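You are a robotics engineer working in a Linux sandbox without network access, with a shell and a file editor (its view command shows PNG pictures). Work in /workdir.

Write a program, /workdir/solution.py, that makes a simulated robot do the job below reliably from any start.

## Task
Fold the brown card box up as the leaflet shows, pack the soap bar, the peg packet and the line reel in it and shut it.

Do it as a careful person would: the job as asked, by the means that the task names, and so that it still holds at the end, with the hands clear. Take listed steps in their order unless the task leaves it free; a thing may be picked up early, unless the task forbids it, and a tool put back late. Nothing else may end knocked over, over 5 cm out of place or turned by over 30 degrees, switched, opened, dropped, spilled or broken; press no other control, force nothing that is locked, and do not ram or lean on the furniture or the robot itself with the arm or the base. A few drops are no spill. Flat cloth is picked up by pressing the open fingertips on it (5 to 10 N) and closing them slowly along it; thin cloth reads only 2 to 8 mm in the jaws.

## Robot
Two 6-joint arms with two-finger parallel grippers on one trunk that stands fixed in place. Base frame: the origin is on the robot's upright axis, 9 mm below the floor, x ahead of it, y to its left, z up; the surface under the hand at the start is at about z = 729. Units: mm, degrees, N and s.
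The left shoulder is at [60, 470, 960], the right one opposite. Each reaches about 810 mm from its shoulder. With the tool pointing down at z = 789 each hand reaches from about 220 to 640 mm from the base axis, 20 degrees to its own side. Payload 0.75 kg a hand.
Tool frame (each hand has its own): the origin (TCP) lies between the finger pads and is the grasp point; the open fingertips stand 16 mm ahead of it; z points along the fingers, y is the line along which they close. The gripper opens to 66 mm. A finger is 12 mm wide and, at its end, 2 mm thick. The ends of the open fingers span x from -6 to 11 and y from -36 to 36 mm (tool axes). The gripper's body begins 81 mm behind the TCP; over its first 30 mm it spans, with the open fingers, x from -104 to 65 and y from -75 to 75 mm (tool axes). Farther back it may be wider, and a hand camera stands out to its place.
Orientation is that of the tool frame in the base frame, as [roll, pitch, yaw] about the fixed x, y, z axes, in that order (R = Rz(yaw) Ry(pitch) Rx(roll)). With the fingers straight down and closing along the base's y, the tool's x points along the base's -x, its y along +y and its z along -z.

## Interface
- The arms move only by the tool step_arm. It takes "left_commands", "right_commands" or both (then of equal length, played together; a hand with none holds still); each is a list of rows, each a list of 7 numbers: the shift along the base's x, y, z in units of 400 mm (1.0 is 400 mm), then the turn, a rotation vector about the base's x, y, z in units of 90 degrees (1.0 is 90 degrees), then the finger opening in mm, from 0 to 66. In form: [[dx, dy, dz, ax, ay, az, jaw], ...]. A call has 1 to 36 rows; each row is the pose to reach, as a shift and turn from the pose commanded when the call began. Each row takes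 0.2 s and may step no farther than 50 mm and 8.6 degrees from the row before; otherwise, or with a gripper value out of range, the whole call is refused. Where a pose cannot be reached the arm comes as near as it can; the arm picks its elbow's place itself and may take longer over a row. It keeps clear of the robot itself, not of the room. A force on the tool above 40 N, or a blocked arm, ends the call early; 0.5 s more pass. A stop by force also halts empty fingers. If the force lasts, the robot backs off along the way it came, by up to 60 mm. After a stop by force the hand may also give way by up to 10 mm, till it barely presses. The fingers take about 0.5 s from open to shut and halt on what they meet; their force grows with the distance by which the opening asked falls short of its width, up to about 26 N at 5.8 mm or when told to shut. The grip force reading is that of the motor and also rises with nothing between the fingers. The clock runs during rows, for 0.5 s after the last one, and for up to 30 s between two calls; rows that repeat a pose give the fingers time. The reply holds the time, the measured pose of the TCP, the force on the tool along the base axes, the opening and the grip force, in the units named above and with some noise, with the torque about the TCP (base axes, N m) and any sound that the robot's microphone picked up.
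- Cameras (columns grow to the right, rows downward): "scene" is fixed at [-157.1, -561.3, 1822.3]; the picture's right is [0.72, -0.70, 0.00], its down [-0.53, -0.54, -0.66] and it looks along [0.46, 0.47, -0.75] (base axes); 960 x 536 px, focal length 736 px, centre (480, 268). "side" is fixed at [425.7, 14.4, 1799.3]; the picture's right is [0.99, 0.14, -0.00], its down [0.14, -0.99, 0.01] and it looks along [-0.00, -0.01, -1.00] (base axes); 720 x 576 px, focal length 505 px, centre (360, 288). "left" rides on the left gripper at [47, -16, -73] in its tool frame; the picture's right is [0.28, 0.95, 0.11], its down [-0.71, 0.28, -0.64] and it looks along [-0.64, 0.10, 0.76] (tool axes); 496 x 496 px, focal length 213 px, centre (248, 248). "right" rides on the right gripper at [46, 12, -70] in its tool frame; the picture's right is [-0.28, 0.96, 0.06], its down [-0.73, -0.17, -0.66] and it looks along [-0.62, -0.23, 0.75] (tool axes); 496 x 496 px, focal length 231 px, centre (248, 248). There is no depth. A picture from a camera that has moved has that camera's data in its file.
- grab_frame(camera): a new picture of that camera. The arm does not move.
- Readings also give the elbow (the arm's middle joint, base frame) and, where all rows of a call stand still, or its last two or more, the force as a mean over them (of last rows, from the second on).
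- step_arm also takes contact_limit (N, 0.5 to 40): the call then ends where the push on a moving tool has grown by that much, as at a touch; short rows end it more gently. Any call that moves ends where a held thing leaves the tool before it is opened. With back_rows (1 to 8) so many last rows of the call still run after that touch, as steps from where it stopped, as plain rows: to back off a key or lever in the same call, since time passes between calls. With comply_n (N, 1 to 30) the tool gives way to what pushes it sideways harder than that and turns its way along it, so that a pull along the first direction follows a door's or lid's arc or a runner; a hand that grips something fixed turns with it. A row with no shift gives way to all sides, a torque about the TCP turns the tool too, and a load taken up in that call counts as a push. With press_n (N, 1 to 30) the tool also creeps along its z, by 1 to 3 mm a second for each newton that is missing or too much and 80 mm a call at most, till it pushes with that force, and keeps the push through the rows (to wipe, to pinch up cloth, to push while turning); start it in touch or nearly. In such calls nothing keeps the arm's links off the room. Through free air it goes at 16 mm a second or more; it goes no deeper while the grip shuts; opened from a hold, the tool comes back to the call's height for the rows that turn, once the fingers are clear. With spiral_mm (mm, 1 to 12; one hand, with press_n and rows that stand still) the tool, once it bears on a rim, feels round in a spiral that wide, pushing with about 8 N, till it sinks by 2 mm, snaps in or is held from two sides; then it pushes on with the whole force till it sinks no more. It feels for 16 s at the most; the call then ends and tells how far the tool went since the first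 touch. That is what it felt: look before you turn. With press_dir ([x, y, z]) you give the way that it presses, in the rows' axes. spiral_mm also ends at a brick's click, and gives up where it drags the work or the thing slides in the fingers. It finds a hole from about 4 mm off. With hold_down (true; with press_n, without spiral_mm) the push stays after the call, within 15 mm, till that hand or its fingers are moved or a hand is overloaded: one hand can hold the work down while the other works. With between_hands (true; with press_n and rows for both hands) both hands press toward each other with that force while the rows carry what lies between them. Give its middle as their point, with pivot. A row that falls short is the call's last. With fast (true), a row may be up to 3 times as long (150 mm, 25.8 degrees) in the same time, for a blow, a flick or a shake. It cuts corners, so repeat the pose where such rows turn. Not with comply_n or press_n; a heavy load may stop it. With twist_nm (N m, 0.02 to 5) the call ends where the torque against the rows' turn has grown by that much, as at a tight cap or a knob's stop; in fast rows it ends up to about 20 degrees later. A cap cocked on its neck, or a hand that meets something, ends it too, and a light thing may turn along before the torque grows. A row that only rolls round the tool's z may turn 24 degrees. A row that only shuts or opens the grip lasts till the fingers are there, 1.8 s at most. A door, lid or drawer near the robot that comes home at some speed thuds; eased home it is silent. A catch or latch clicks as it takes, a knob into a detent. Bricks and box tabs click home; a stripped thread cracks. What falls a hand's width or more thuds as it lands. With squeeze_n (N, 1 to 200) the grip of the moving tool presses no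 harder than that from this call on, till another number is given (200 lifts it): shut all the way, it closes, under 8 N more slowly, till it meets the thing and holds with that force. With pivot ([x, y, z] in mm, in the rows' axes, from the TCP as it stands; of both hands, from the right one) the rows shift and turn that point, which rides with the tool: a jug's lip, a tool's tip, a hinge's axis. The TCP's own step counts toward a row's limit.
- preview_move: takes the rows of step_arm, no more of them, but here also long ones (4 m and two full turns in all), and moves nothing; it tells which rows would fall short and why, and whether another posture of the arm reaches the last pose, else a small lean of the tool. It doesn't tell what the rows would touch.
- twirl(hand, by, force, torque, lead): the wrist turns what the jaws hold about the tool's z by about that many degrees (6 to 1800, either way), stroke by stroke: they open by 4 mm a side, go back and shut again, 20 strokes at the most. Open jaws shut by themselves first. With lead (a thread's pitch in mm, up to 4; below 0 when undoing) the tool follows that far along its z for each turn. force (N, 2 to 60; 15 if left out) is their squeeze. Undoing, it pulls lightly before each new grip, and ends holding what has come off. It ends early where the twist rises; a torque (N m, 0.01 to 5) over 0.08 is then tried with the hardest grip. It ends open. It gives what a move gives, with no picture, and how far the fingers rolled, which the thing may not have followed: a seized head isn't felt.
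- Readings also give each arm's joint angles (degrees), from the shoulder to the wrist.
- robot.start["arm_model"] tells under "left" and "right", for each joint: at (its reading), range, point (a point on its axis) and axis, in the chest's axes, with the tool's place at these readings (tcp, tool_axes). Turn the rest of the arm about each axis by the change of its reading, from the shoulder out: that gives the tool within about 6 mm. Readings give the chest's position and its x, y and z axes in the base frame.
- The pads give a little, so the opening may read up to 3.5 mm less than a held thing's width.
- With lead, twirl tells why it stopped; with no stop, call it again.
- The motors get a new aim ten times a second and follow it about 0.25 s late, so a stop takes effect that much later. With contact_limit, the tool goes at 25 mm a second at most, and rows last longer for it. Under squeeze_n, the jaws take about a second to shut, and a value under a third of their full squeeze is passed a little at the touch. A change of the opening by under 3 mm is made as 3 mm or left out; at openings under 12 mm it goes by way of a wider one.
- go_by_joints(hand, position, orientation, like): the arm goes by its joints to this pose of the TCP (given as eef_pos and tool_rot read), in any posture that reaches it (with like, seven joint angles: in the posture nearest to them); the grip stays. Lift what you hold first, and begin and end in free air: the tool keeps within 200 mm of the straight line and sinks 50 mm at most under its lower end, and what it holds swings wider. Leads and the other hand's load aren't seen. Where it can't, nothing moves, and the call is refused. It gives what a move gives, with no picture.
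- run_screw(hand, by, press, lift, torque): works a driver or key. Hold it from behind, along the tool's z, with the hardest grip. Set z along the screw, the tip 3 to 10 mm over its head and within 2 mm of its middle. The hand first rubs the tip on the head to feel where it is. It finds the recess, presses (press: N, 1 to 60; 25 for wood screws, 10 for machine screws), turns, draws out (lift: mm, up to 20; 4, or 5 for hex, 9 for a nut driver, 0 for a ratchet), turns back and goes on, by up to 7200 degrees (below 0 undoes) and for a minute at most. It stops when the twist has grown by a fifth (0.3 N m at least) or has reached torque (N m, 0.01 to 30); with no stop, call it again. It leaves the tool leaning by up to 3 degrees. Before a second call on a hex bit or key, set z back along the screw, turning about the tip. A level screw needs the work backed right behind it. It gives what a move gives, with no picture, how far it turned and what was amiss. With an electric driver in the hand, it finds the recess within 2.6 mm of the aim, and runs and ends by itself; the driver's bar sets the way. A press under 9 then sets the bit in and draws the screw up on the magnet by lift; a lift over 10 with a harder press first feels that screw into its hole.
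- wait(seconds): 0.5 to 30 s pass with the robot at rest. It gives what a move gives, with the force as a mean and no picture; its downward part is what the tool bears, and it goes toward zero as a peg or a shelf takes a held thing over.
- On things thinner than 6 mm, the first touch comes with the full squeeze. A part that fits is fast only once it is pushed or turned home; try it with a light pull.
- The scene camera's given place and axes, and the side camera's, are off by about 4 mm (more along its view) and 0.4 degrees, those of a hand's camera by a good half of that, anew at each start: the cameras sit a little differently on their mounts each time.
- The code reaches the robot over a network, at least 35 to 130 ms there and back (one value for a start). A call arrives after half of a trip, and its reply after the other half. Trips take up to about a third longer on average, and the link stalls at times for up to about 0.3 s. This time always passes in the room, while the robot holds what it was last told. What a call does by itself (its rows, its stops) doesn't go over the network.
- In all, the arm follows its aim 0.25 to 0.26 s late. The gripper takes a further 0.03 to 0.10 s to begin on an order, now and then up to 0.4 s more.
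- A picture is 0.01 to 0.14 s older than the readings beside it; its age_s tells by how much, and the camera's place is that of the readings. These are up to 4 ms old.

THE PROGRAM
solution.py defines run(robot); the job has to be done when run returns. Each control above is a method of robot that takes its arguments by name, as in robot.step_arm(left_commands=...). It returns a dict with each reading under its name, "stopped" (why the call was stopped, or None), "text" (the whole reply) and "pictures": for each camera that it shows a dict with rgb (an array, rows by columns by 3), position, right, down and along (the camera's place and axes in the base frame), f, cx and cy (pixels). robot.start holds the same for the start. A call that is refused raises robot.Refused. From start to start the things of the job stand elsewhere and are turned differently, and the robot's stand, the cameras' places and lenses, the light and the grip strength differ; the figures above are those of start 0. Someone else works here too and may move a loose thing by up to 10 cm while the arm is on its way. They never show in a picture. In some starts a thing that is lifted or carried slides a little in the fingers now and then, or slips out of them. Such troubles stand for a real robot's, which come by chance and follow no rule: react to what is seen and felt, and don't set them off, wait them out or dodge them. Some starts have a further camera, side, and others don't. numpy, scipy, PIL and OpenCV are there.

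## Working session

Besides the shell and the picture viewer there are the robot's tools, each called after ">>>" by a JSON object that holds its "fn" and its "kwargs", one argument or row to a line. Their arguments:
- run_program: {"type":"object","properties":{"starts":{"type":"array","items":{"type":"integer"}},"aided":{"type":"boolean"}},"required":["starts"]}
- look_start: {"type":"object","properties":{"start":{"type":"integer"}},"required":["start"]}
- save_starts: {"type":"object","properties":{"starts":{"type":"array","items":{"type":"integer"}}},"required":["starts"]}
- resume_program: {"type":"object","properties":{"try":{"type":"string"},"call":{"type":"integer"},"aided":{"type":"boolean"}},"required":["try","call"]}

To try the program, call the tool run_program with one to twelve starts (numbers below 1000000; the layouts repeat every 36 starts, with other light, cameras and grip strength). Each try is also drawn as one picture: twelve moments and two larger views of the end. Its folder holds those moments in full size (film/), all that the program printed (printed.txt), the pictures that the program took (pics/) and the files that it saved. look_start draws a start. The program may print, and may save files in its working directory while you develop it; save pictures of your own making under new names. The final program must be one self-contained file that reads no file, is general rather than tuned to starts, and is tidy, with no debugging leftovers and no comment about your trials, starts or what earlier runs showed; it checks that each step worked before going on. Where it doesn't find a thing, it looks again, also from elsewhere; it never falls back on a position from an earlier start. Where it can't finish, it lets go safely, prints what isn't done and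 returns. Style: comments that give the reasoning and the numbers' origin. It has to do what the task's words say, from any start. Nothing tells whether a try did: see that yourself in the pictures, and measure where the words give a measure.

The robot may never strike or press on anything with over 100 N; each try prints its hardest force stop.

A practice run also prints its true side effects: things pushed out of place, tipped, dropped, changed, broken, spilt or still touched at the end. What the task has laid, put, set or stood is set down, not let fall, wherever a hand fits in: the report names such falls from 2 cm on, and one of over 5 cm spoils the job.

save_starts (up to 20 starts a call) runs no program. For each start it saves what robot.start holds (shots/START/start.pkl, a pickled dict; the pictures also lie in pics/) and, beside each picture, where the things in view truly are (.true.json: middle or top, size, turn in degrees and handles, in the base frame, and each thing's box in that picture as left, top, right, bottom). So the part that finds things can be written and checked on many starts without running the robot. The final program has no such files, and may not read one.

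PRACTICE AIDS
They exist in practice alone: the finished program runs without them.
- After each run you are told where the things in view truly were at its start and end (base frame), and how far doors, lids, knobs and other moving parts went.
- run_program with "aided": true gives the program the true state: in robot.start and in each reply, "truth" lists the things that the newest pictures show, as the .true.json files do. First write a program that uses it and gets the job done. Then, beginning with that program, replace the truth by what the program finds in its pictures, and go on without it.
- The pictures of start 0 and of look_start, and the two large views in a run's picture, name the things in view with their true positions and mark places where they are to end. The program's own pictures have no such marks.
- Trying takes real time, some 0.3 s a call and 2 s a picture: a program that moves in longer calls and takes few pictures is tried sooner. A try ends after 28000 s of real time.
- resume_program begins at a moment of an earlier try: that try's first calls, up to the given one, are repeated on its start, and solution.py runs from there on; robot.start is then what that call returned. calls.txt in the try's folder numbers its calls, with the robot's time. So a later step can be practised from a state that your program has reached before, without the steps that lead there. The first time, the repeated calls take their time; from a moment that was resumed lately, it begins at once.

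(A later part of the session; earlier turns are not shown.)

```bash
cd /workdir && cat src/f_job.py
```

```text
# ---------------------------------------------------------------- the job

TILTS = (0, -10, 10, -18, 18, -25, 25)
WORK = (410, 335)
DOWN = np.diag([-1.0, 1, -1])


class Folder:
    def __init__(self, robot):
        self.robot = robot
        self.hands = Hands(robot)
        self.eyes = Eyes(robot, self.hands.arms)
        self.arm = self.hands.left
        self.box, self.angles = None, {}

    def upright(self, point, roll=0):
        """The hand pointing down at a point, rolled from the arm's own heading."""
        return pose(point, turn(Z, heading(point - self.arm.shoulder) + roll) @ DOWN)

    def park(self, arm):
        self.arm = arm
        self.hands.travel(arm.hand, (self.upright(arm.shoulder + [270, 0, 0]), 66), 940)
        self.arm = self.hands.left

    def vantage(self, roll, rng):
        """A leaning pose of the hand, with about this roll, from which its camera sees much of the blank."""
        rim = self.rim()
        for _ in range(600):
            at = apply(self.box, rng.uniform([-200, -330, 60], [150, 200, 150]))
            lean = turn(Y, rng.uniform(-40, 35)) @ turn(X, rng.uniform(-35, 35))
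            goal = pose(at, turn(Z, heading(at - self.arm.shoulder)) @ lean @ turn(Z, roll) @ DOWN)
            hull = apply(goal, HULL)
            if self.eyes.shows(self.arm.hand, goal, rim).sum() > 140 and 210 < hull[:, 0].min() and hull[:, 0].max() < 545 and self.arm.strain([(goal, 66)], self.box[2, 3] + 40) < 3:
                return goal, 66

    def survey(self):
        """Find the blank, and learn the errors of both arms and all cameras from pictures of it."""
        eyes, rng = self.eyes, np.random.default_rng(0)
        views = list(eyes.first.values())
        self.box, clear = search(views, 721, {})
        for arm, other, rolls in ((self.hands.right, self.hands.left, np.linspace(-130, 130, 8)), (self.hands.left, self.hands.right, np.linspace(130, -130, 10))):
            self.park(other)
            self.arm = arm
            views += [eyes.view(camera) for camera in eyes.fixed]
            for roll in rolls:
                self.box, trust = eyes.calibrate(views, self.box)
                goal = self.vantage(roll, rng)
                if goal:
                    self.hands.travel(arm.hand, goal, self.box[2, 3] + 140)
                    views.append(eyes.view(arm.hand))
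        self.box, trust = eyes.calibrate(views, self.box, True)
        for view in views:
            view.place = eyes.place(view)
        self.room, self.inland = chart(views, self.box)
        self.dump("survey", views)
        self.note(round(clear, 1), len(views), np.sort(trust)[:4], np.sort([v.support for v in views])[:3], self.hands.left.error, self.hands.right.error)

    def overlook(self, name):
        """Hold the open hand over a crease, a little outside it, so that the camera sees the flap move sideways."""
        parent, point, axis, _ = CUT[name]
        at = apply(self.box @ frames(self.angles)[parent], [*point, 0] + 60 * (name != "base") * np.cross(Z, axis))
        at = np.array([np.clip(at[0], 250, 520), at[1], self.box[2, 3] + 150])
        roll = wrap(heading(self.arm.true()[:3, 1]) - 90 - heading(at - self.arm.shoulder))
        self.hands.travel(self.arm.hand, (self.upright(at, np.clip(roll, -160, 160)), 66), 0)

    def look(self, *worked):
        for _ in range(3):
            self.overlook(worked[0] if worked else "base")
            before = self.box
            self.see([self.eyes.view(camera) for camera in [self.arm.hand] + self.eyes.fixed], worked)
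            if self.support > 0.5 and self.amiss(before) < 45:
                return
        raise Failed("the box is not to be seen")

    def see(self, views, worked):
        found = [track(views, self.box, self.angles, worked)]
        if found[0][2] < 0.58:
            box = search(views, self.box[2, 3], self.angles, branch(worked))[0]
            found.append(track(views, box, self.angles, worked))
        self.box, self.angles, self.support = max(found, key=lambda state: state[2])

    def angle(self, name):
        return self.angles.get(name, 0)

    def raised(self, name):
        return self.angle(name) + (0.88 * self.angle("inner") if name == "top" else 0)

    def move(self, goals, pace=10, touching=False, rest=1, **options):
        options.setdefault('squeeze_n', 200)
        return self.hands.move(pace, () if touching else HANDS, rest, options, **{self.arm.hand: goals})

    def rim(self):
        t = panel_poses(self.box, self.angles)[EDGE_PANEL]
        return np.einsum("nij,nj->ni", t[:, :3, :3], EDGE_PLACE) + t[:, :3, 3]

    def travel(self, goal):
        shift, spin = gap(self.arm.true(), goal[0])
        near = np.linalg.norm(shift[:2]) < 25 and np.linalg.norm(spin) < 0.6
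        return self.hands.travel(self.arm.hand, goal, 0 if near else self.rim()[:, 2].max() + 45)

    def strain(self, goals):
        rim = self.rim()
        p = np.concatenate([apply(inverse(goal), rim) for goal, _ in goals])[:, None]
        room = np.maximum(BLOCKS[..., 0] - p, p - BLOCKS[..., 1]).max(2).min()
        if self.arm.hand == "left":
            hull = np.concatenate([apply(goal, HULL) for goal, _ in goals])
            foot = hull - (hull[:, 2:] - self.box[2, 3]) * 0.3 * X
            room = min(room, self.room[cells(foot[foot[:, 1] > 150])].min(initial=50) / 3)
        return self.arm.strain(goals, self.box[2, 3]) + 3 * max(0, 5 - room)

    def tips(self, c):
        """Inner and outer fingertip in the plane across a crease: (outward, up)."""
        return apply(inverse(c.frame) @ self.arm.true(), [[c.corner, s * c.flip * self.arm.opening / 2, 16] for s in (-1, 1)])[:, 1:]

    def crease(self, name, path, along=0.0, tilts=TILTS):
        """The way to hold the hand at a crease that makes path(crease) easiest for the arm."""
        best = None
        for tilt in tilts:
            for flip in (1, -1):
                c = Crease(self.box, self.angles, name, along, tilt, flip)
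                goals = path(c)
                cost = self.strain(goals) + abs(tilt) / 5 + abs(self.arm.posture(goals[0][0])[0] - self.arm.q).max() / 200
                if best is None or cost < best[0]:
                    best = cost, c, tilt, flip
        if best[0] < 12 or tilts is TILTS:
            self.note("crease", name, round(best[0], 1), best[2:])
        best[1].cost = best[0]
        return best[1]

    def amiss(self, target, box=None):
        """How far the blank's ends lie from where they should."""
        ends = [[0, -150, 0], [0, 250, 0]]
        return np.linalg.norm(apply(target, ends) - apply(self.box if box is None else box, ends), axis=1).max()

    def drag(self, target, within=16):
        """Slide the blank under a fingertip; it trails like a sledge, so the place of the finger steers it."""
        def outcome(point):
            step, yaw = (apply(target, point) - apply(self.box, point)) / 10, heading(self.box[:3, 0])
            for _ in range(10):
                lever = turn(Z, yaw) @ (point - [0, 55, 0])
                yaw += np.degrees(np.cross(lever, step)[2] / (lever @ lever + 150 ** 2))
            return pose(apply(target, point), turn(Z, yaw)) @ pose(-point)

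        def stroke(point):
            down = self.upright(apply(self.box, point))
            return [(down, 0), (outcome(point) @ inverse(self.box) @ down, 0)]

        for _ in range(6):
            if self.amiss(target) < within:
                return
            points = [np.array([u, v, 17.0]) for u in (-60, 0, 60) for v in (-60, 0, 55, 115, 190, 270)]
            down, there = stroke(min(points, key=lambda p: self.amiss(target, outcome(p)) + 5 * self.arm.strain(stroke(p), self.box[2, 3])))
            self.travel(lifted(down, 8))
            self.move(down, 4, True)
            self.arm.push = -6 * Z
            self.move([down, there], 15, True)
            self.arm.push = 0 * Z
            self.move(lifted(there, 30), 15)
            self.box = there[0] @ inverse(down[0]) @ self.box
            self.look()

    def settle(self, goal, within=0.8):
        """Repeat a move in free air until the friction's leftover is small."""
        for _ in range(3):
            if np.linalg.norm(apply(self.arm.true(), TIP) - apply(goal[0], TIP)) < within:
                break
            self.move(goal)

    def pin(self, down, push):
        self.travel(lifted(down, 5))
        self.settle(lifted(down, 4))
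        self.move(down, 4, True, 0)
        self.arm.push = push
        self.move([down, down], 4, True, 0)

    def unpin(self, c, inset, lean, opening=66):
        self.arm.push = 0 * Z
        self.move([c.hand([-inset, 6], lean, self.arm.opening, -1, self.arm.jaw)] + [c.hand([-inset, 6], lean, opening, -1)] * 2
                  + [c.hand([-inset, 25], lean / 2, opening, -1)], 15, squeeze_n=8)

    def peel(self, name, width, along=0.0, hold=5):
        """Lift a flap by its edge."""
        begin = max(0, self.raised(name))
        edge = polar(width, begin, CARD / 2)
        inset = min(2.5 if name == "inner" else 15, 62.5 - edge[0])
        flat = begin < 3
        for top in (48, 42, 36, 28, 20):
            c = self.crease(name, lambda c: [c.hand([-inset, 1], lean, inset + edge[0] - 8, -1) for lean in np.linspace(0, top, 7)], along, (0,) if flat else TILTS)
            if c.cost < 12:
                break
        opening = min(66, inset + edge[0] + 4 + begin / 4)
        self.pin(c.hand([-inset, 1], -1.5, opening, -1), -24 * Z - 3 * flat * c.frame[:3, 1])
        lean = -2
        span = inset + edge[0] - 1.5
        if flat:
            card = self.tips(c)[0, 1]
            self.move([c.hand([-inset, 1], -1.5, span, -1)] * 2 + [c.hand([-inset, 3], -5, span, -1)], 20, True, 0)
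            lean = np.degrees((self.tips(c)[1, 1] - card) / span)
            self.note(round(lean, 1))
        else:
            self.move([c.hand([-inset, 1], lean, span + 1, -1)], 20, True, 0)
        self.move([c.hand([-inset, 1], lean, span, -1, self.arm.jaw)] + [c.hand([-inset, 1], lean, span, -1, span - 9)] * 2, 20, True, 0, squeeze_n=8)
        self.feel(c)
        left = self.arm.opening + 1 - edge[0]
        high = max(0, edge[1] + 1)
        goals = []
        for f in np.linspace(0, 1, int(top / 6) + 2)[1:] ** 1.2:
            line = polar(width, begin + f * (top + 2) * (1 + left / width), CARD / 2) + [left, -1.4]
            span = np.sqrt(line @ line - high ** 2)
            lean = heading(line) - heading([span, high])
            goals.append(c.pinned(inset, lean, span - 1)[0])
        self.move([(g, span - 9) for g in goals], 20, True, 0, squeeze_n=11 if begin < 10 else 9)
        self.robot.wait(seconds=hold)
        self.feel(c, name)
        self.unpin(c, inset, lean)
        self.look(name)

    def lift(self, name, width, along=0.0):
        for _ in range(7):
            if self.raised(name) > 38:
                return
            self.peel(name, width, along)
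        raise Failed("not raised")

    def fold(self, name, width, most, enough, along=0.0, hold=8):
        self.lift(name, width, along)
        for _ in range(4):
            if self.raised(name) > enough:
                return
            self.lay(name, width, most, along, hold)

    def lay(self, name, width, most, along=0.0, hold=0):
        """Pin behind a half raised flap; shut and roll the jaws so that the outer finger lays it over."""
        begin = self.raised(name)
        edge = polar(width, begin, CARD / 2)
        inset = min(60 - max(edge[0], 2), 50)

        def course(top):
            end = min(most, 90 + top + np.degrees(np.arcsin(min(1, (inset * np.cos(np.radians(top)) - 2) / (width + 2)))))
            for angle in np.linspace(begin, end, 16):
                lean = top * np.clip((angle - 65) / (end - 75), 0, 1)
                line = polar(1, lean)
                if angle - lean < 90:
                    yield angle, lean, (polar(width, angle, CARD / 2) + [inset, -CARD / 2]) @ line
                else:
                    normal = polar(0, angle, 1)
                    yield angle, lean, (CARD / 2 - normal @ [-inset, CARD / 2]) / (normal @ line)

        top = min(45, width + 38 - inset)
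        while True:
            c = self.crease(name, lambda c: [c.pinned(inset, lean, o) for _, lean, o in list(course(top))[::3]], along)
            if c.cost < 12 or top < 20:
                break
            top -= 6
        steps = list(course(top))
        self.note(np.round([inset, *steps[-1]]))
        self.pin(c.hand([-inset, 1], 0, min(66, steps[0][2] + 10), -1), -25 * Z)
        self.move([c.pinned(inset, lean, o) for _, lean, o in steps], 20, True, 1, squeeze_n=22)
        if hold:
            self.robot.wait(seconds=hold)
        self.feel(c, name)
        back = [step for step in steps[::-2] if step[0] > 0.5 * steps[-1][0]]
        self.move([c.pinned(inset, lean, o) for _, lean, o in back] + [c.pinned(inset, back[-1][1], 66)], 20, True, 0)
        self.arm.push = 0 * Z
        self.move([c.hand([-inset, 8], back[-1][1], 66, -1), c.hand([-min(inset, 28), 25], 0, 66, -1)], 15)
        self.look(*[n for n in branch([name]) if n == name or n[0] == "ear"])

    def ear(self, s, e, top=146, tip=5):
        name = ("ear", s, e)
        stands = self.angles["side", s]
        corner = apply(self.box, [s * HALF_U, e * EAR_V, 0])

        def held(way, side, angle, jaw=0, out=0, load=0):
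            flip, tilt = way
            r = turn(Z, s * e * tilt) @ np.array([np.cross(flip * Z, -s * X), flip * Z, -s * X]).T
            tipped = about(corner, self.box[:3, 0], e * tip * np.interp(load, [0, 12, 130], [0, 0.6, 1]))
            at = [s * (146 - 22 + out), e * (EAR_V + 30 - tilt / 6), 0]
            return tipped @ self.box @ frames({("side", s): side, name: angle})[name] @ pose(at - r @ TIP, r), jaw

        def above(way, angle, jaw):
            return lifted((pose(held(way, stands, angle, jaw, 22)[0][:3, 3], held(way, 86, angle, jaw)[0][:3, :3]), jaw), 16)

        now, side = self.angles.get(name, 0), 82
        cost = lambda way: self.strain([above(way, now, 40)] + [held(way, side, a) for a in np.linspace(now, top, 8)]) + abs(way[1]) / 10
        way = min([(flip, tilt) for flip in (1, -1) for tilt in (0, 15, 30)], key=cost)
        self.note(name, way, cost(way))
        self.travel(above(way, now, 40))
        self.move([held(way, stands, now, 40)], 10)
        self.move([held(way, stands, now)] * 3 + [held(way, side, a, load=a - now) for a in np.linspace(now, top, 22)], 20, True)
        self.robot.wait(seconds=6)
        self.feel(None, name)
        rest = 0.6 * top + 2
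        self.move([held(way, side, a, load=4 * (a - rest - 8)) for a in np.linspace(top, rest, 10)] + [held(way, 97, rest)] * 2 + [held(way, 97, rest, 20)] * 2 + [lifted(above(way, rest, 20), 12)], 20)
        self.look(name)

    def spot(self, x, y, yaw=0, keep=30, foot=(0, 0)):
        """The pose nearest to this one at which the box keeps clear of the other things and has the table under a point."""
        rim = apply(inverse(self.box), self.rim()[::3])

        def cost(option):
            box = pose([x + option[0], y + option[1], 0], turn(Z, yaw + option[2]))
            lack = max(0, keep - self.room[cells(apply(box, rim))].min()) + max(0, 15 - self.inland[cells(apply(box, [*foot, 0]))])
            return abs(option) @ [1 / 5, 1 / 12, 1 / 2] + lack

        best = min(np.mgrid[-30:41:10, -40:161:10, -9:16:3].reshape(3, -1).T, key=cost)
        self.note("spot", best + [x, y, yaw], round(cost(best), 1))
        return pose([x + best[0], y + best[1], self.box[2, 3]], turn(Z, yaw + best[2]))

    def sides(self):
        for s in (-1, 1):
            name = ("side", s)
            place = self.spot(390, 230, 12, foot=(-152, 0))
            if s < 0:
                self.drag(place, 20)
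            elif self.amiss(place) > 20:
                self.shift(place, [("side", -1)])
            self.lift(name, WALL)
            for most in (135, 156, 159, 162, 165):
                if self.angle(name) < 86.5:
                    self.lay(name, WALL, most, hold=3 if most < 140 else 8)

    def ears(self):
        place = self.spot(390, 335, keep=50)
        for e in (1, -1):
            for s in (1, -1):
                for _ in range(3):
                    if self.angle(("ear", s, e)) < 76:
                        if self.amiss(place) > 35:
                            self.shift(place)
                        self.ear(s, e)
        for s in (-1, 1):
            self.shift(self.spot(380, 310), [("side", s)], 3)

    def front(self):
        self.fold("top", 56.5, 128, 58)
        for _ in range(6):
            if self.angle("front") < 45:
                self.peel("front", 52.5, hold=8)
        self.shift(self.spot(330, 80, keep=15))
        self.tuck()

    def hold_down(self, point):
        """Press the shut left hand on the card."""
        at = apply(self.box, [*point, 17])
        down = (pose(at, turn(Z, heading(at - self.arm.shoulder)) @ np.diag([-1.0, 1, -1])), 0)
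        self.travel(lifted(down, 8))
        self.move(down, 4, True)
        self.arm.push = -8 * Z
        self.move([down, down], 4, True)
        return down

    def tuck(self):
        """Push the front wall upright, roll its inner half over the ears and squeeze the two together."""
        down = self.hold_down((0, 110))
        self.arm = self.hands.right
        self.look("front", "top")
        front = self.angle("front")

        def push(c, wall, away=0):
            return c.hand(polar(36, wall, CARD / 2) + [away, 0], -40, 66, 1)

        def roll(c):
            goals = []
            for slope, r, lean in ((165, 36, -32), (180, 38, -22), (195, 40, -14), (210, 42, -7), (225, 42, -2), (238, 43, 2), (247, 43, 4)):
                inner = polar(r, slope, CARD / 2) + [-6.8, 50.5]
                goals.append(c.hand(inner, lean, (0.5 - inner[0]) / np.cos(np.radians(lean)), -1))
            return goals

        def astride(jaw, up=10):
            return c.hand([-4, up], 2, 0, 0, jaw)

        c = min((self.crease("front", lambda c: [push(c, front), push(c, 92)] + roll(c)[::2], along) for along in (0, -25)), key=lambda c: max(c.cost, 5))
        self.travel(lifted(push(c, front, 30), 35))
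        self.move([push(c, front, 6)])
        self.move([push(c, wall) for wall in np.linspace(front, 92, 8)], 20, True)
        self.feel(c, "front")
        for k in (0, 3, 5):
            self.move(roll(c)[k:{0: 3, 3: 5, 5: 7}[k]], 3, True)
            self.feel(c, "front")
        self.hands.left.push = 0 * Z
        self.hands.move(left=lifted(down, 150))
        self.move([(roll(c)[-1][0], 0)] * 5, 5, True)
        self.feel(c, "front")
        clicks = 0
        for _ in range(3):
            self.move([astride(20)] * 3, 5, True)
            for squeeze, rows in ((200, 8), (6, 8), (3, 14)):
                self.move([astride(0)] * rows, 5, True, squeeze_n=squeeze)
                clicks += self.hands.heard.count("click")
                self.feel(c, "front")
            if clicks > 1:
                break
        self.move([astride(66)] * 3 + [astride(66, 70)])
        self.angles.update(front=90, top=85, inner=95)
        if clicks:
            self.move([astride(0, 70)] * 2 + [astride(0, 60)])
            self.move([astride(0, 53)], 3, True)
            self.arm.push = -8 * Z
            self.move([astride(0, 52)] * 4, 5, True)
            self.feel(c, "front")
            self.arm.push = 0 * Z
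        self.look()
        self.park(self.arm)

    def shift(self, target, walls=(("side", -1), ("side", 1)), nudge=0):
        """Take the blank by a wall and slide it to a pose."""
        def held(c, a, f=0, jaw=0, r=25):
            t, jaw = c.hand(polar(r, a), a - 90, 0, 0, jaw)
            return blend(self.box, target, f) @ inverse(self.box) @ t, jaw

        def cost(way):
            c = Crease(self.box, self.angles, *way)
            return max(self.strain([held(c, 90)]), self.arm.strain([held(c, 90, f) for f in (0, 0.5, 1)] + [held(c, 90, 1, r=70)], self.box[2, 3])) + abs(way[1]) / 20 + abs(way[2]) / 10

        way = min([(wall, along, tilt, flip) for wall in walls for along in (0, -45) for tilt in (0, -20, 20) for flip in (1, -1)], key=cost)
        self.note(way, cost(way))
        c, stands = Crease(self.box, self.angles, *way), self.angle(way[0])
        self.travel(held(c, stands, 0, 40, 60))
        self.move([held(c, stands, 0, 40)] + [held(c, stands, f) for f in (0, 0, 0, 0.25, 0.5, 0.75, 1)] + [held(c, 90 + nudge, 1)] * 3
                  + [held(c, 90, 1, 30)] * 2 + [held(c, 90, 1, 30, 70)], 12)
        self.box = target
        self.look()

    def back_wall(self):
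        """Tip the whole box over its back crease while the table holds the lid; then slide it to a pose."""
        hinge = apply(self.box, [0, HALF_V, 0])

        def held(way, tipped, jaw=0, back=0):
            s, flip, tilt = way
            c = Crease(self.box, self.angles, ("side", s), 10, tilt, flip)
            t = c.hand([0, 25], 0, 0)[0] @ pose(-back * Z)
            return pose(min(tipped / 5, 3) * Z) @ about(hinge, self.box[:3, 0], -tipped) @ t, jaw

        way = min([(s, flip, s * tilt) for s in (-1, 1) for flip in (1, -1) for tilt in (25, 35, 45)],
                  key=lambda way: self.arm.strain([held(way, a) for a in range(0, 91, 15)], self.box[2, 3]))
        self.note(way, self.arm.strain([held(way, a) for a in range(0, 91, 15)], self.box[2, 3]), held(way, 0)[0][:3, 2])
        self.travel(held(way, 0, 40, 50))
        self.move([held(way, 0, 40)] + [held(way, 0)] * 3 + [held(way, a) for a in np.linspace(0, 93, 20)], 20, True)
        self.robot.wait(seconds=8)
        self.look("tipped", keep=True)
        self.move([held(way, a) for a in np.linspace(90, 0, 14)] + [held(way, 0, 30)] * 2 + [held(way, 0, 30, 60)], 15)
        self.look("back")

    def shut(self):
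        """The left hand pushes the lid over; the right one first stops the box from sliding, then tucks the flap in."""
        left, right = self.hands.left, self.hands.right
        self.arm = right
        stop = lambda c, away=0: c.hand([3 + away, 30 + away], -45, 0)
        horn = lambda c, out, up=60, lean=-25: c.hand([out, up], lean, 0)
        front = self.crease("front", lambda c: [stop(c), horn(c, -18)])
        self.travel(stop(front, 15))
        self.move(stop(front))
        self.arm = left
        begin = self.angle("back")

        def at(c, back, lid=0, along=150, away=0):
            if back + lid < 68:
                return c.hand(polar(220, back, CARD / 2) - polar(18, 68, -2) + [away, 0], -45, 0)
            return c.hand(polar(WALL, back) + polar(along, back + lid, CARD / 2 + 2) + [away, 0], -45 + lid / 4, 0)

        course = [(a,) for a in np.linspace(begin - 8, 80, 8)] + [(90, 5, 130), (92, 20, 100), (92, 38, 80), (91, 54, 66), (90, 66, 60)]
        c = self.crease("back", lambda c: [at(c, begin - 10, away=40)] + [at(c, *k) for k in course[8::2]])
        self.travel(at(c, begin - 10, away=40))
        self.move([at(c, *k) for k in course], 15, True)
        self.look("over", keep=True)
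        self.arm = right
        self.move([horn(front, 25, 45, -35), horn(front, 20)])
        right.push = 2 * self.box[:3, 1]
        left.push = -3 * Z
        for out in (5, -5, -12, -18):
            self.hands.move(6, (), left=at(c, 90, 66, 60), right=horn(front, out))
            self.feel(front)
            self.look("horn", keep=True)
        for lid, lean in ((72, -32), (77, -40), (83, -45)):
            self.hands.move(6, (), left=at(c, 90, lid, 60), right=horn(front, -18, 56, lean))
            self.feel(front)
            self.look("horn", keep=True)
        right.push = 0 * Z
        self.move([horn(front, 10, 70, -45), horn(front, 90, 130, -30)], 20)
        self.arm = left
        self.look("horn", keep=True)
        self.move(at(c, 90, 91, 60), 5, True)
        self.robot.wait(seconds=10)
        self.look("pressed", keep=True)
        left.push = 0 * Z
        self.move(lifted(at(c, 90, 91, 60), 150))
        self.look("free")
        self.robot.wait(seconds=30)
        self.look("free")
```

```bash
cd /workdir && cat src/a_base.py src/b_arm.py
```

```text
import re

import cv2
import numpy as np
from scipy import ndimage
from scipy.spatial.transform import Rotation

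HANDS = ("left", "right")
X, Y, Z = np.eye(3)


class Failed(Exception):
    """A step could not be done; the text says which."""


# ---------------------------------------------------------------- poses

def unit(v):
    v = np.asarray(v, float)
    return v / np.linalg.norm(v, axis=-1, keepdims=True)


def rot(v):
    """Rotation matrix of a rotation vector (radians)."""
    a = float(np.sqrt(v[0] ** 2 + v[1] ** 2 + v[2] ** 2))
    if a < 1e-12:
        return np.eye(3)
    x, y, z = v[0] / a, v[1] / a, v[2] / a
    k = np.array([[0, -z, y], [z, 0, -x], [-y, x, 0]])
    return np.eye(3) + np.sin(a) * k + (1 - np.cos(a)) * k @ k


def turn(axis, degrees):
    return rot(np.asarray(axis, float) * np.radians(degrees))


def rotvec(r):
    v = 0.5 * np.array([r[2, 1] - r[1, 2], r[0, 2] - r[2, 0], r[1, 0] - r[0, 1]])
    sin, cos = np.sqrt(v @ v), (r[0, 0] + r[1, 1] + r[2, 2] - 1) / 2
    if cos < -0.99:
        return Rotation.from_matrix(r[:3, :3]).as_rotvec()
    return v * (np.arctan2(sin, cos) / sin if sin > 1e-12 else 1)


def pose(p=(0, 0, 0), r=None):
    t = np.eye(4)
    t[:3, 3] = p
    if r is not None:
        t[:3, :3] = r
    return t


def inverse(t):
    return pose(-t[:3, :3].T @ t[:3, 3], t[:3, :3].T)


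def apply(t, points):
    return np.asarray(points, float) @ t[:3, :3].T + t[:3, 3]


def about(point, axis, degrees):
    """The motion that turns things about a line."""
    r = turn(axis, degrees)
    return pose(point - r @ point, r)


def gap(a, b):
    """Shift and rotation vector that lead from pose a to pose b."""
    return b[:3, 3] - a[:3, 3], rotvec(b[:3, :3] @ a[:3, :3].T)


def blend(a, b, f):
    shift, spin = gap(a, b)
    return pose(a[:3, 3] + f * shift, rot(f * spin) @ a[:3, :3])


def heading(v):
    return np.degrees(np.arctan2(v[1], v[0]))


def wrap(degrees, period=360):
    return (degrees + period / 2) % period - period / 2


# ---------------------------------------------------------------- arms

TIP = np.array([3.5, 0, 16])
JOINTS = [0, 1, 3, 4, 5, 6]     # the third of the seven readings is a dummy
BAND = np.array([0.15, 0.65, 0.33, 0.15, 0.17, 0.2])
STICK = np.array([0.08, 0.25, 0.2, 0.3, 0.3, 0.3])
SAG = np.array([0.16, 0.16, 0.1, 0.47, 0.56, 1.16])


class Arm:
    def __init__(self, start, hand):
        self.hand = hand
        model = start["arm_model"][hand]
        chest = pose(start["chest position"], np.array(start["chest axes"]).T)
        self.at = np.array(model["at"])[JOINTS]
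        self.limits = np.array(model["range"])[JOINTS].T + [[3], [-3]]
        self.points = apply(chest, np.array(model["point"])[JOINTS])
        self.axes = unit(np.array(model["axis"])[JOINTS] @ chest[:3, :3].T)
        u, _, v = np.linalg.svd(np.array(model["tool_axes"]).T)
        self.tool = chest @ pose(model["tcp"], u @ v)
        self.shoulder = self.points[1]
        self.error = np.zeros(6)
        self.jaw = 66.0
        self.push = np.zeros(3)
        self.read(start)
        self.lead = 0.18 * SAG * self.loads(self.q)
        self.command = self.order(self.q, self.lead)
        self.aim = self.q.copy()

    def chain(self, q):
        t, axes, points = np.eye(4), [], []
        for axis, point, angle in zip(self.axes, self.points, q - self.at):
            t = t @ about(point, axis, angle)
            axes.append(t[:3, :3] @ axis)
            points.append(t[:3, :3] @ point + t[:3, 3])
        return t @ self.tool, np.array(axes), np.array(points)

    def solve(self, goal, q):
        q = np.array(q, float)
        for _ in range(40):
            t, axes, points = self.chain(q)
            shift, spin = gap(t, goal)
            miss = np.r_[shift, 200 * spin]
            if miss @ miss < 1e-3:
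                break
            jac = np.c_[np.cross(axes, t[:3, 3] - points), 200 * axes].T
            step = np.degrees(np.linalg.solve(jac.T @ jac + 25 * np.eye(6), jac.T @ miss))
            q = np.clip(q + step * min(1, 20 / abs(step).max()), *self.limits)
        return q, np.sqrt(miss @ miss)

    def read(self, reply):
        h = self.hand
        self.reading = pose(reply[h + "_eef_pos"], Rotation.from_euler("xyz", reply[h + "_tool_rot"], degrees=True).as_matrix())
        self.q = np.array(reply[h + "_joint angles"])[JOINTS]
        t, axes, points = self.chain(self.q)
        shift, spin = gap(t, self.reading)
        jac = np.c_[np.cross(axes, t[:3, 3] - points), 60 * axes].T
        self.q += np.degrees(np.linalg.solve(jac.T @ jac + 3600 * np.eye(6), jac.T @ np.r_[shift, 60 * spin]))
        self.opening = reply[h + "_finger_gap"]
        self.force = np.array(reply.get(h + "_mean force", reply[h + "_force"]))

    def loads(self, q):
        """Gravity's moment about each joint, in N m, for rough link weights."""
        t, axes, points = self.chain(q)
        out = np.zeros(6)
        for place, newtons, joints in ((points[2], 8, 2), (points[4], 5, 3), (apply(t, [-10, 0, -110]), 8, 6)):
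            arm = place - points[:joints]
            out[:joints] += newtons * (arm[:, 0] * axes[:joints, 1] - arm[:, 1] * axes[:joints, 0]) / 1000
        return out

    def true(self, q=None):
        q = self.q if q is None else q
        return self.chain(q + self.error)[0]

    def joints_for(self, goal, q):
        real, miss = self.solve(goal, q + self.error)
        return real - self.error, miss

    def posture(self, goal):
        """Joint angles for a pose, with the wrist bent downward."""
        waist = self.axes[0, 2] * heading(goal[:3, 3] - 180 * goal[:3, 2] - self.shoulder)
        q = np.array([waist, 30, 90, 0, 55, 0.0])
        q[5] = np.clip(np.degrees(gap(self.chain(q)[0], goal)[1] @ self.chain(q)[1][5]), -165, 165)
        return self.joints_for(goal, q)

    def strain(self, goals, floor):
        """How awkward a run of poses is: near the joints' limits, a straight wrist or the deck."""
        q, _ = self.posture(goals[0][0])
        worst = 0
        for goal, _ in goals:
            q, miss = self.joints_for(goal, q)
            hull = apply(self.chain(q)[0], HULL)
            room = min(np.maximum(hull[:, 0] - DECK_X, hull[:, 2] - DECK_Z).min(), apply(goal, HULL)[:, 2].min() - floor - 10)
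            margin = np.minimum(q - self.limits[0], self.limits[1] - q).min()
            worst = max(worst, 100 * (miss > 1) + max(0, 12 - margin) + max(0, 30 - abs(q[4])) + 5 * max(0, 5 - room))
        return worst

    def order(self, q, lead):
        t, axes, points = self.chain(q)
        pushing = np.cross(axes, apply(t, TIP) - points) @ self.push / 1000
        lead = np.where((lead * pushing < -0.2) | (self.push[2] < -18) & (abs(pushing) > 2), 0, lead)
        return self.chain(q + lead + SAG * (1.45 * pushing - self.loads(q)))[0]

    def band(self, q):
        band = BAND.copy()
        band[1] += 0.07 * abs(self.loads(q)[1])
        return band


class Hands:
    def __init__(self, robot):
        self.robot = robot
        self.arms = {h: Arm(robot.start, h) for h in HANDS}
        self.left, self.right = self.arms["left"], self.arms["right"]
        self.reply, self.heard = robot.start, ""

    def route(self, arm, goals, pace):
        """Joint angles and jaw openings, row by row, through a list of (pose, opening)."""
        q, jaw, rows = arm.aim, arm.jaw, []
        here = arm.true(q)
        for goal in goals:
            goal, opening = goal if isinstance(goal, tuple) else (goal, jaw)
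            shift, spin = gap(here, goal)
            n = int(max(1, np.ceil(np.linalg.norm(shift) / pace - 0.05), np.ceil(np.degrees(np.linalg.norm(spin)) / min(7, 1.5 + pace / 3))))
            for i in range(1, n + 1):
                q, miss = arm.joints_for(blend(here, goal, i / n), q)
                if miss > 3 and i == n:
                    raise Failed(f"the {arm.hand} arm does not reach {goal[:3, 3].round()} {q.round()}")
                rows.append((q, jaw + (opening - jaw) * i / n))
            here, jaw = goal, opening
        return rows

    def move(self, pace=30, free=HANDS, rest=1, options=None, **goals):
        routes = {h: self.route(self.arms[h], g if isinstance(g, list) else [g], pace) for h, g in goals.items()}
        return self.play(routes, free, rest, options)

    def travel(self, hand, goal, height):
        """Rise to a height, swing over by the joints and come down on the goal."""
        arm = self.arms[hand]
        here, (there, jaw) = arm.true(arm.aim), goal
        height = max(height, min(there[2, 3], here[2, 3] + 80))
        over = [pose(max(0, height - t[2, 3]) * Z) @ t for t in (here, there)]
        rows = self.route(arm, over[:1], 35)
        end, miss = arm.posture(there)
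        if miss > 3:
            raise Failed(f"the {hand} arm does not reach {there[:3, 3].round()}")
        down = [end]
        steps = int((over[1][2, 3] - there[2, 3]) / 30) + 1
        for i in range(steps):
            down.append(arm.joints_for(blend(there, over[1], (i + 1) / steps), down[-1])[0])
        first, last = rows[-1][0], down.pop()
        n = int(max(abs(last - first).max() / 7.5, np.linalg.norm(gap(*over)[0]) / 40)) + 1
        rows += [(first + (last - first) * (i + 1) / n, jaw) for i in range(n)] + [(q, jaw) for q in down[::-1]]
        return self.play({hand: rows})

    def play(self, routes, free=HANDS, rest=1, options=None):
        n = max(len(r) for r in routes.values())
        state = {h: (self.arms[h].aim, self.arms[h].lead, self.arms[h].jaw) for h in routes}
        plan = {h: [] for h in routes}
        for i in range(n):
            new, pause = {}, False
            for h, route in routes.items():
                arm = self.arms[h]
                q0, lead0, _ = state[h]
                q, jaw = route[min(i, len(route) - 1)]
                band = arm.band(q)
                lead = np.clip(lead0 + 20 * (q - q0), -band, band)
                pause |= abs(lead - lead0)[1] > 1.0 and not arm.push.any()
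                new[h] = (q, lead, jaw)
            for h in routes:
                q, lead, jaw = new[h]
                if pause:
                    plan[h].append((self.arms[h].order(state[h][0], lead), state[h][2]))
                plan[h].append((self.arms[h].order(q, lead), jaw))
            state = new
        self.heard = ""
        steps = [dict(zip(plan, step)) for step in zip(*plan.values())]
        steps += steps[-1:] * rest
        while steps:
            steps = steps[self.send(steps, options or {}):]
            if self.reply["stopped"] and "left the tool" not in self.reply["stopped"]:
                break
        for h, arm in self.arms.items():
            arm.read(self.reply)
            if h in routes:
                arm.aim, arm.lead = state[h][:2]
                if self.reply["stopped"]:
                    arm.aim, arm.lead = arm.q.copy(), np.zeros(6)
                elif h in free:
                    band = arm.band(arm.q) + STICK
                    arm.lead = np.clip(arm.aim + arm.lead - arm.q, -band, band)
                    arm.aim = arm.q.copy()
                arm.command = arm.order(arm.aim, arm.lead)
        return self.reply["stopped"]


    def send(self, steps, options):
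        """Play as many of the steps as one call holds; tell how many are done."""
        last = {h: self.arms[h].command for h in steps[0]}
        rows = []
        for i, step in enumerate(steps):
            gaps = [gap(last[h], t) for h, (t, _) in step.items()]
            parts = int(max(max(np.linalg.norm(s) / 49, np.degrees(np.linalg.norm(w)) / 8.4) for s, w in gaps)) + 1
            if rows and (len(rows) + parts > 36 or any(np.linalg.norm(gap(self.arms[h].command, t)[1]) > 2.8 for h, (t, _) in step.items())):
                break
            rows += [(i, {h: (blend(last[h], t, (k + 1) / parts), jaw) for h, (t, jaw) in step.items()}) for k in range(parts)]
            last = {h: t for h, (t, _) in step.items()}
        call = dict(options)
        for h in last:
            arm = self.arms[h]
            call[h + "_commands"] = [[*map(float, np.concatenate(gap(arm.command, row[h][0])) / np.repeat([400, np.pi / 2], 3)), float(row[h][1])] for _, row in rows]
            arm.command, arm.jaw = rows[-1][1][h]
        self.reply = self.robot.step_arm(**call)
        self.heard += " ".join(l for l in self.reply["text"].splitlines() if "click" in l or "sound" in l or "thud" in l)
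        if "short" in self.reply["text"] or self.reply["stopped"]:
            log("   MOVE", self.reply["t"], (self.reply["stopped"] or "")[:80], re.findall(r"\(row.*short.*", self.reply["text"])[:1], len(rows), *[(self.arms[h].command[:3, 3].round(), self.arms[h].command[:3, 2], self.reply[h + "_joint angles"]) for h in last])
        if not self.reply["stopped"]:
            return rows[-1][0] + 1
        number = re.search(r"row (\d+)", self.reply["stopped"])
        done, row = rows[min(len(rows), int(number[1])) - 1 if number else -1]
        for h in last:
            arm = self.arms[h]
            arm.read(self.reply)
            arm.command, arm.jaw = arm.reading, row[h][1]
        return done + 1
```

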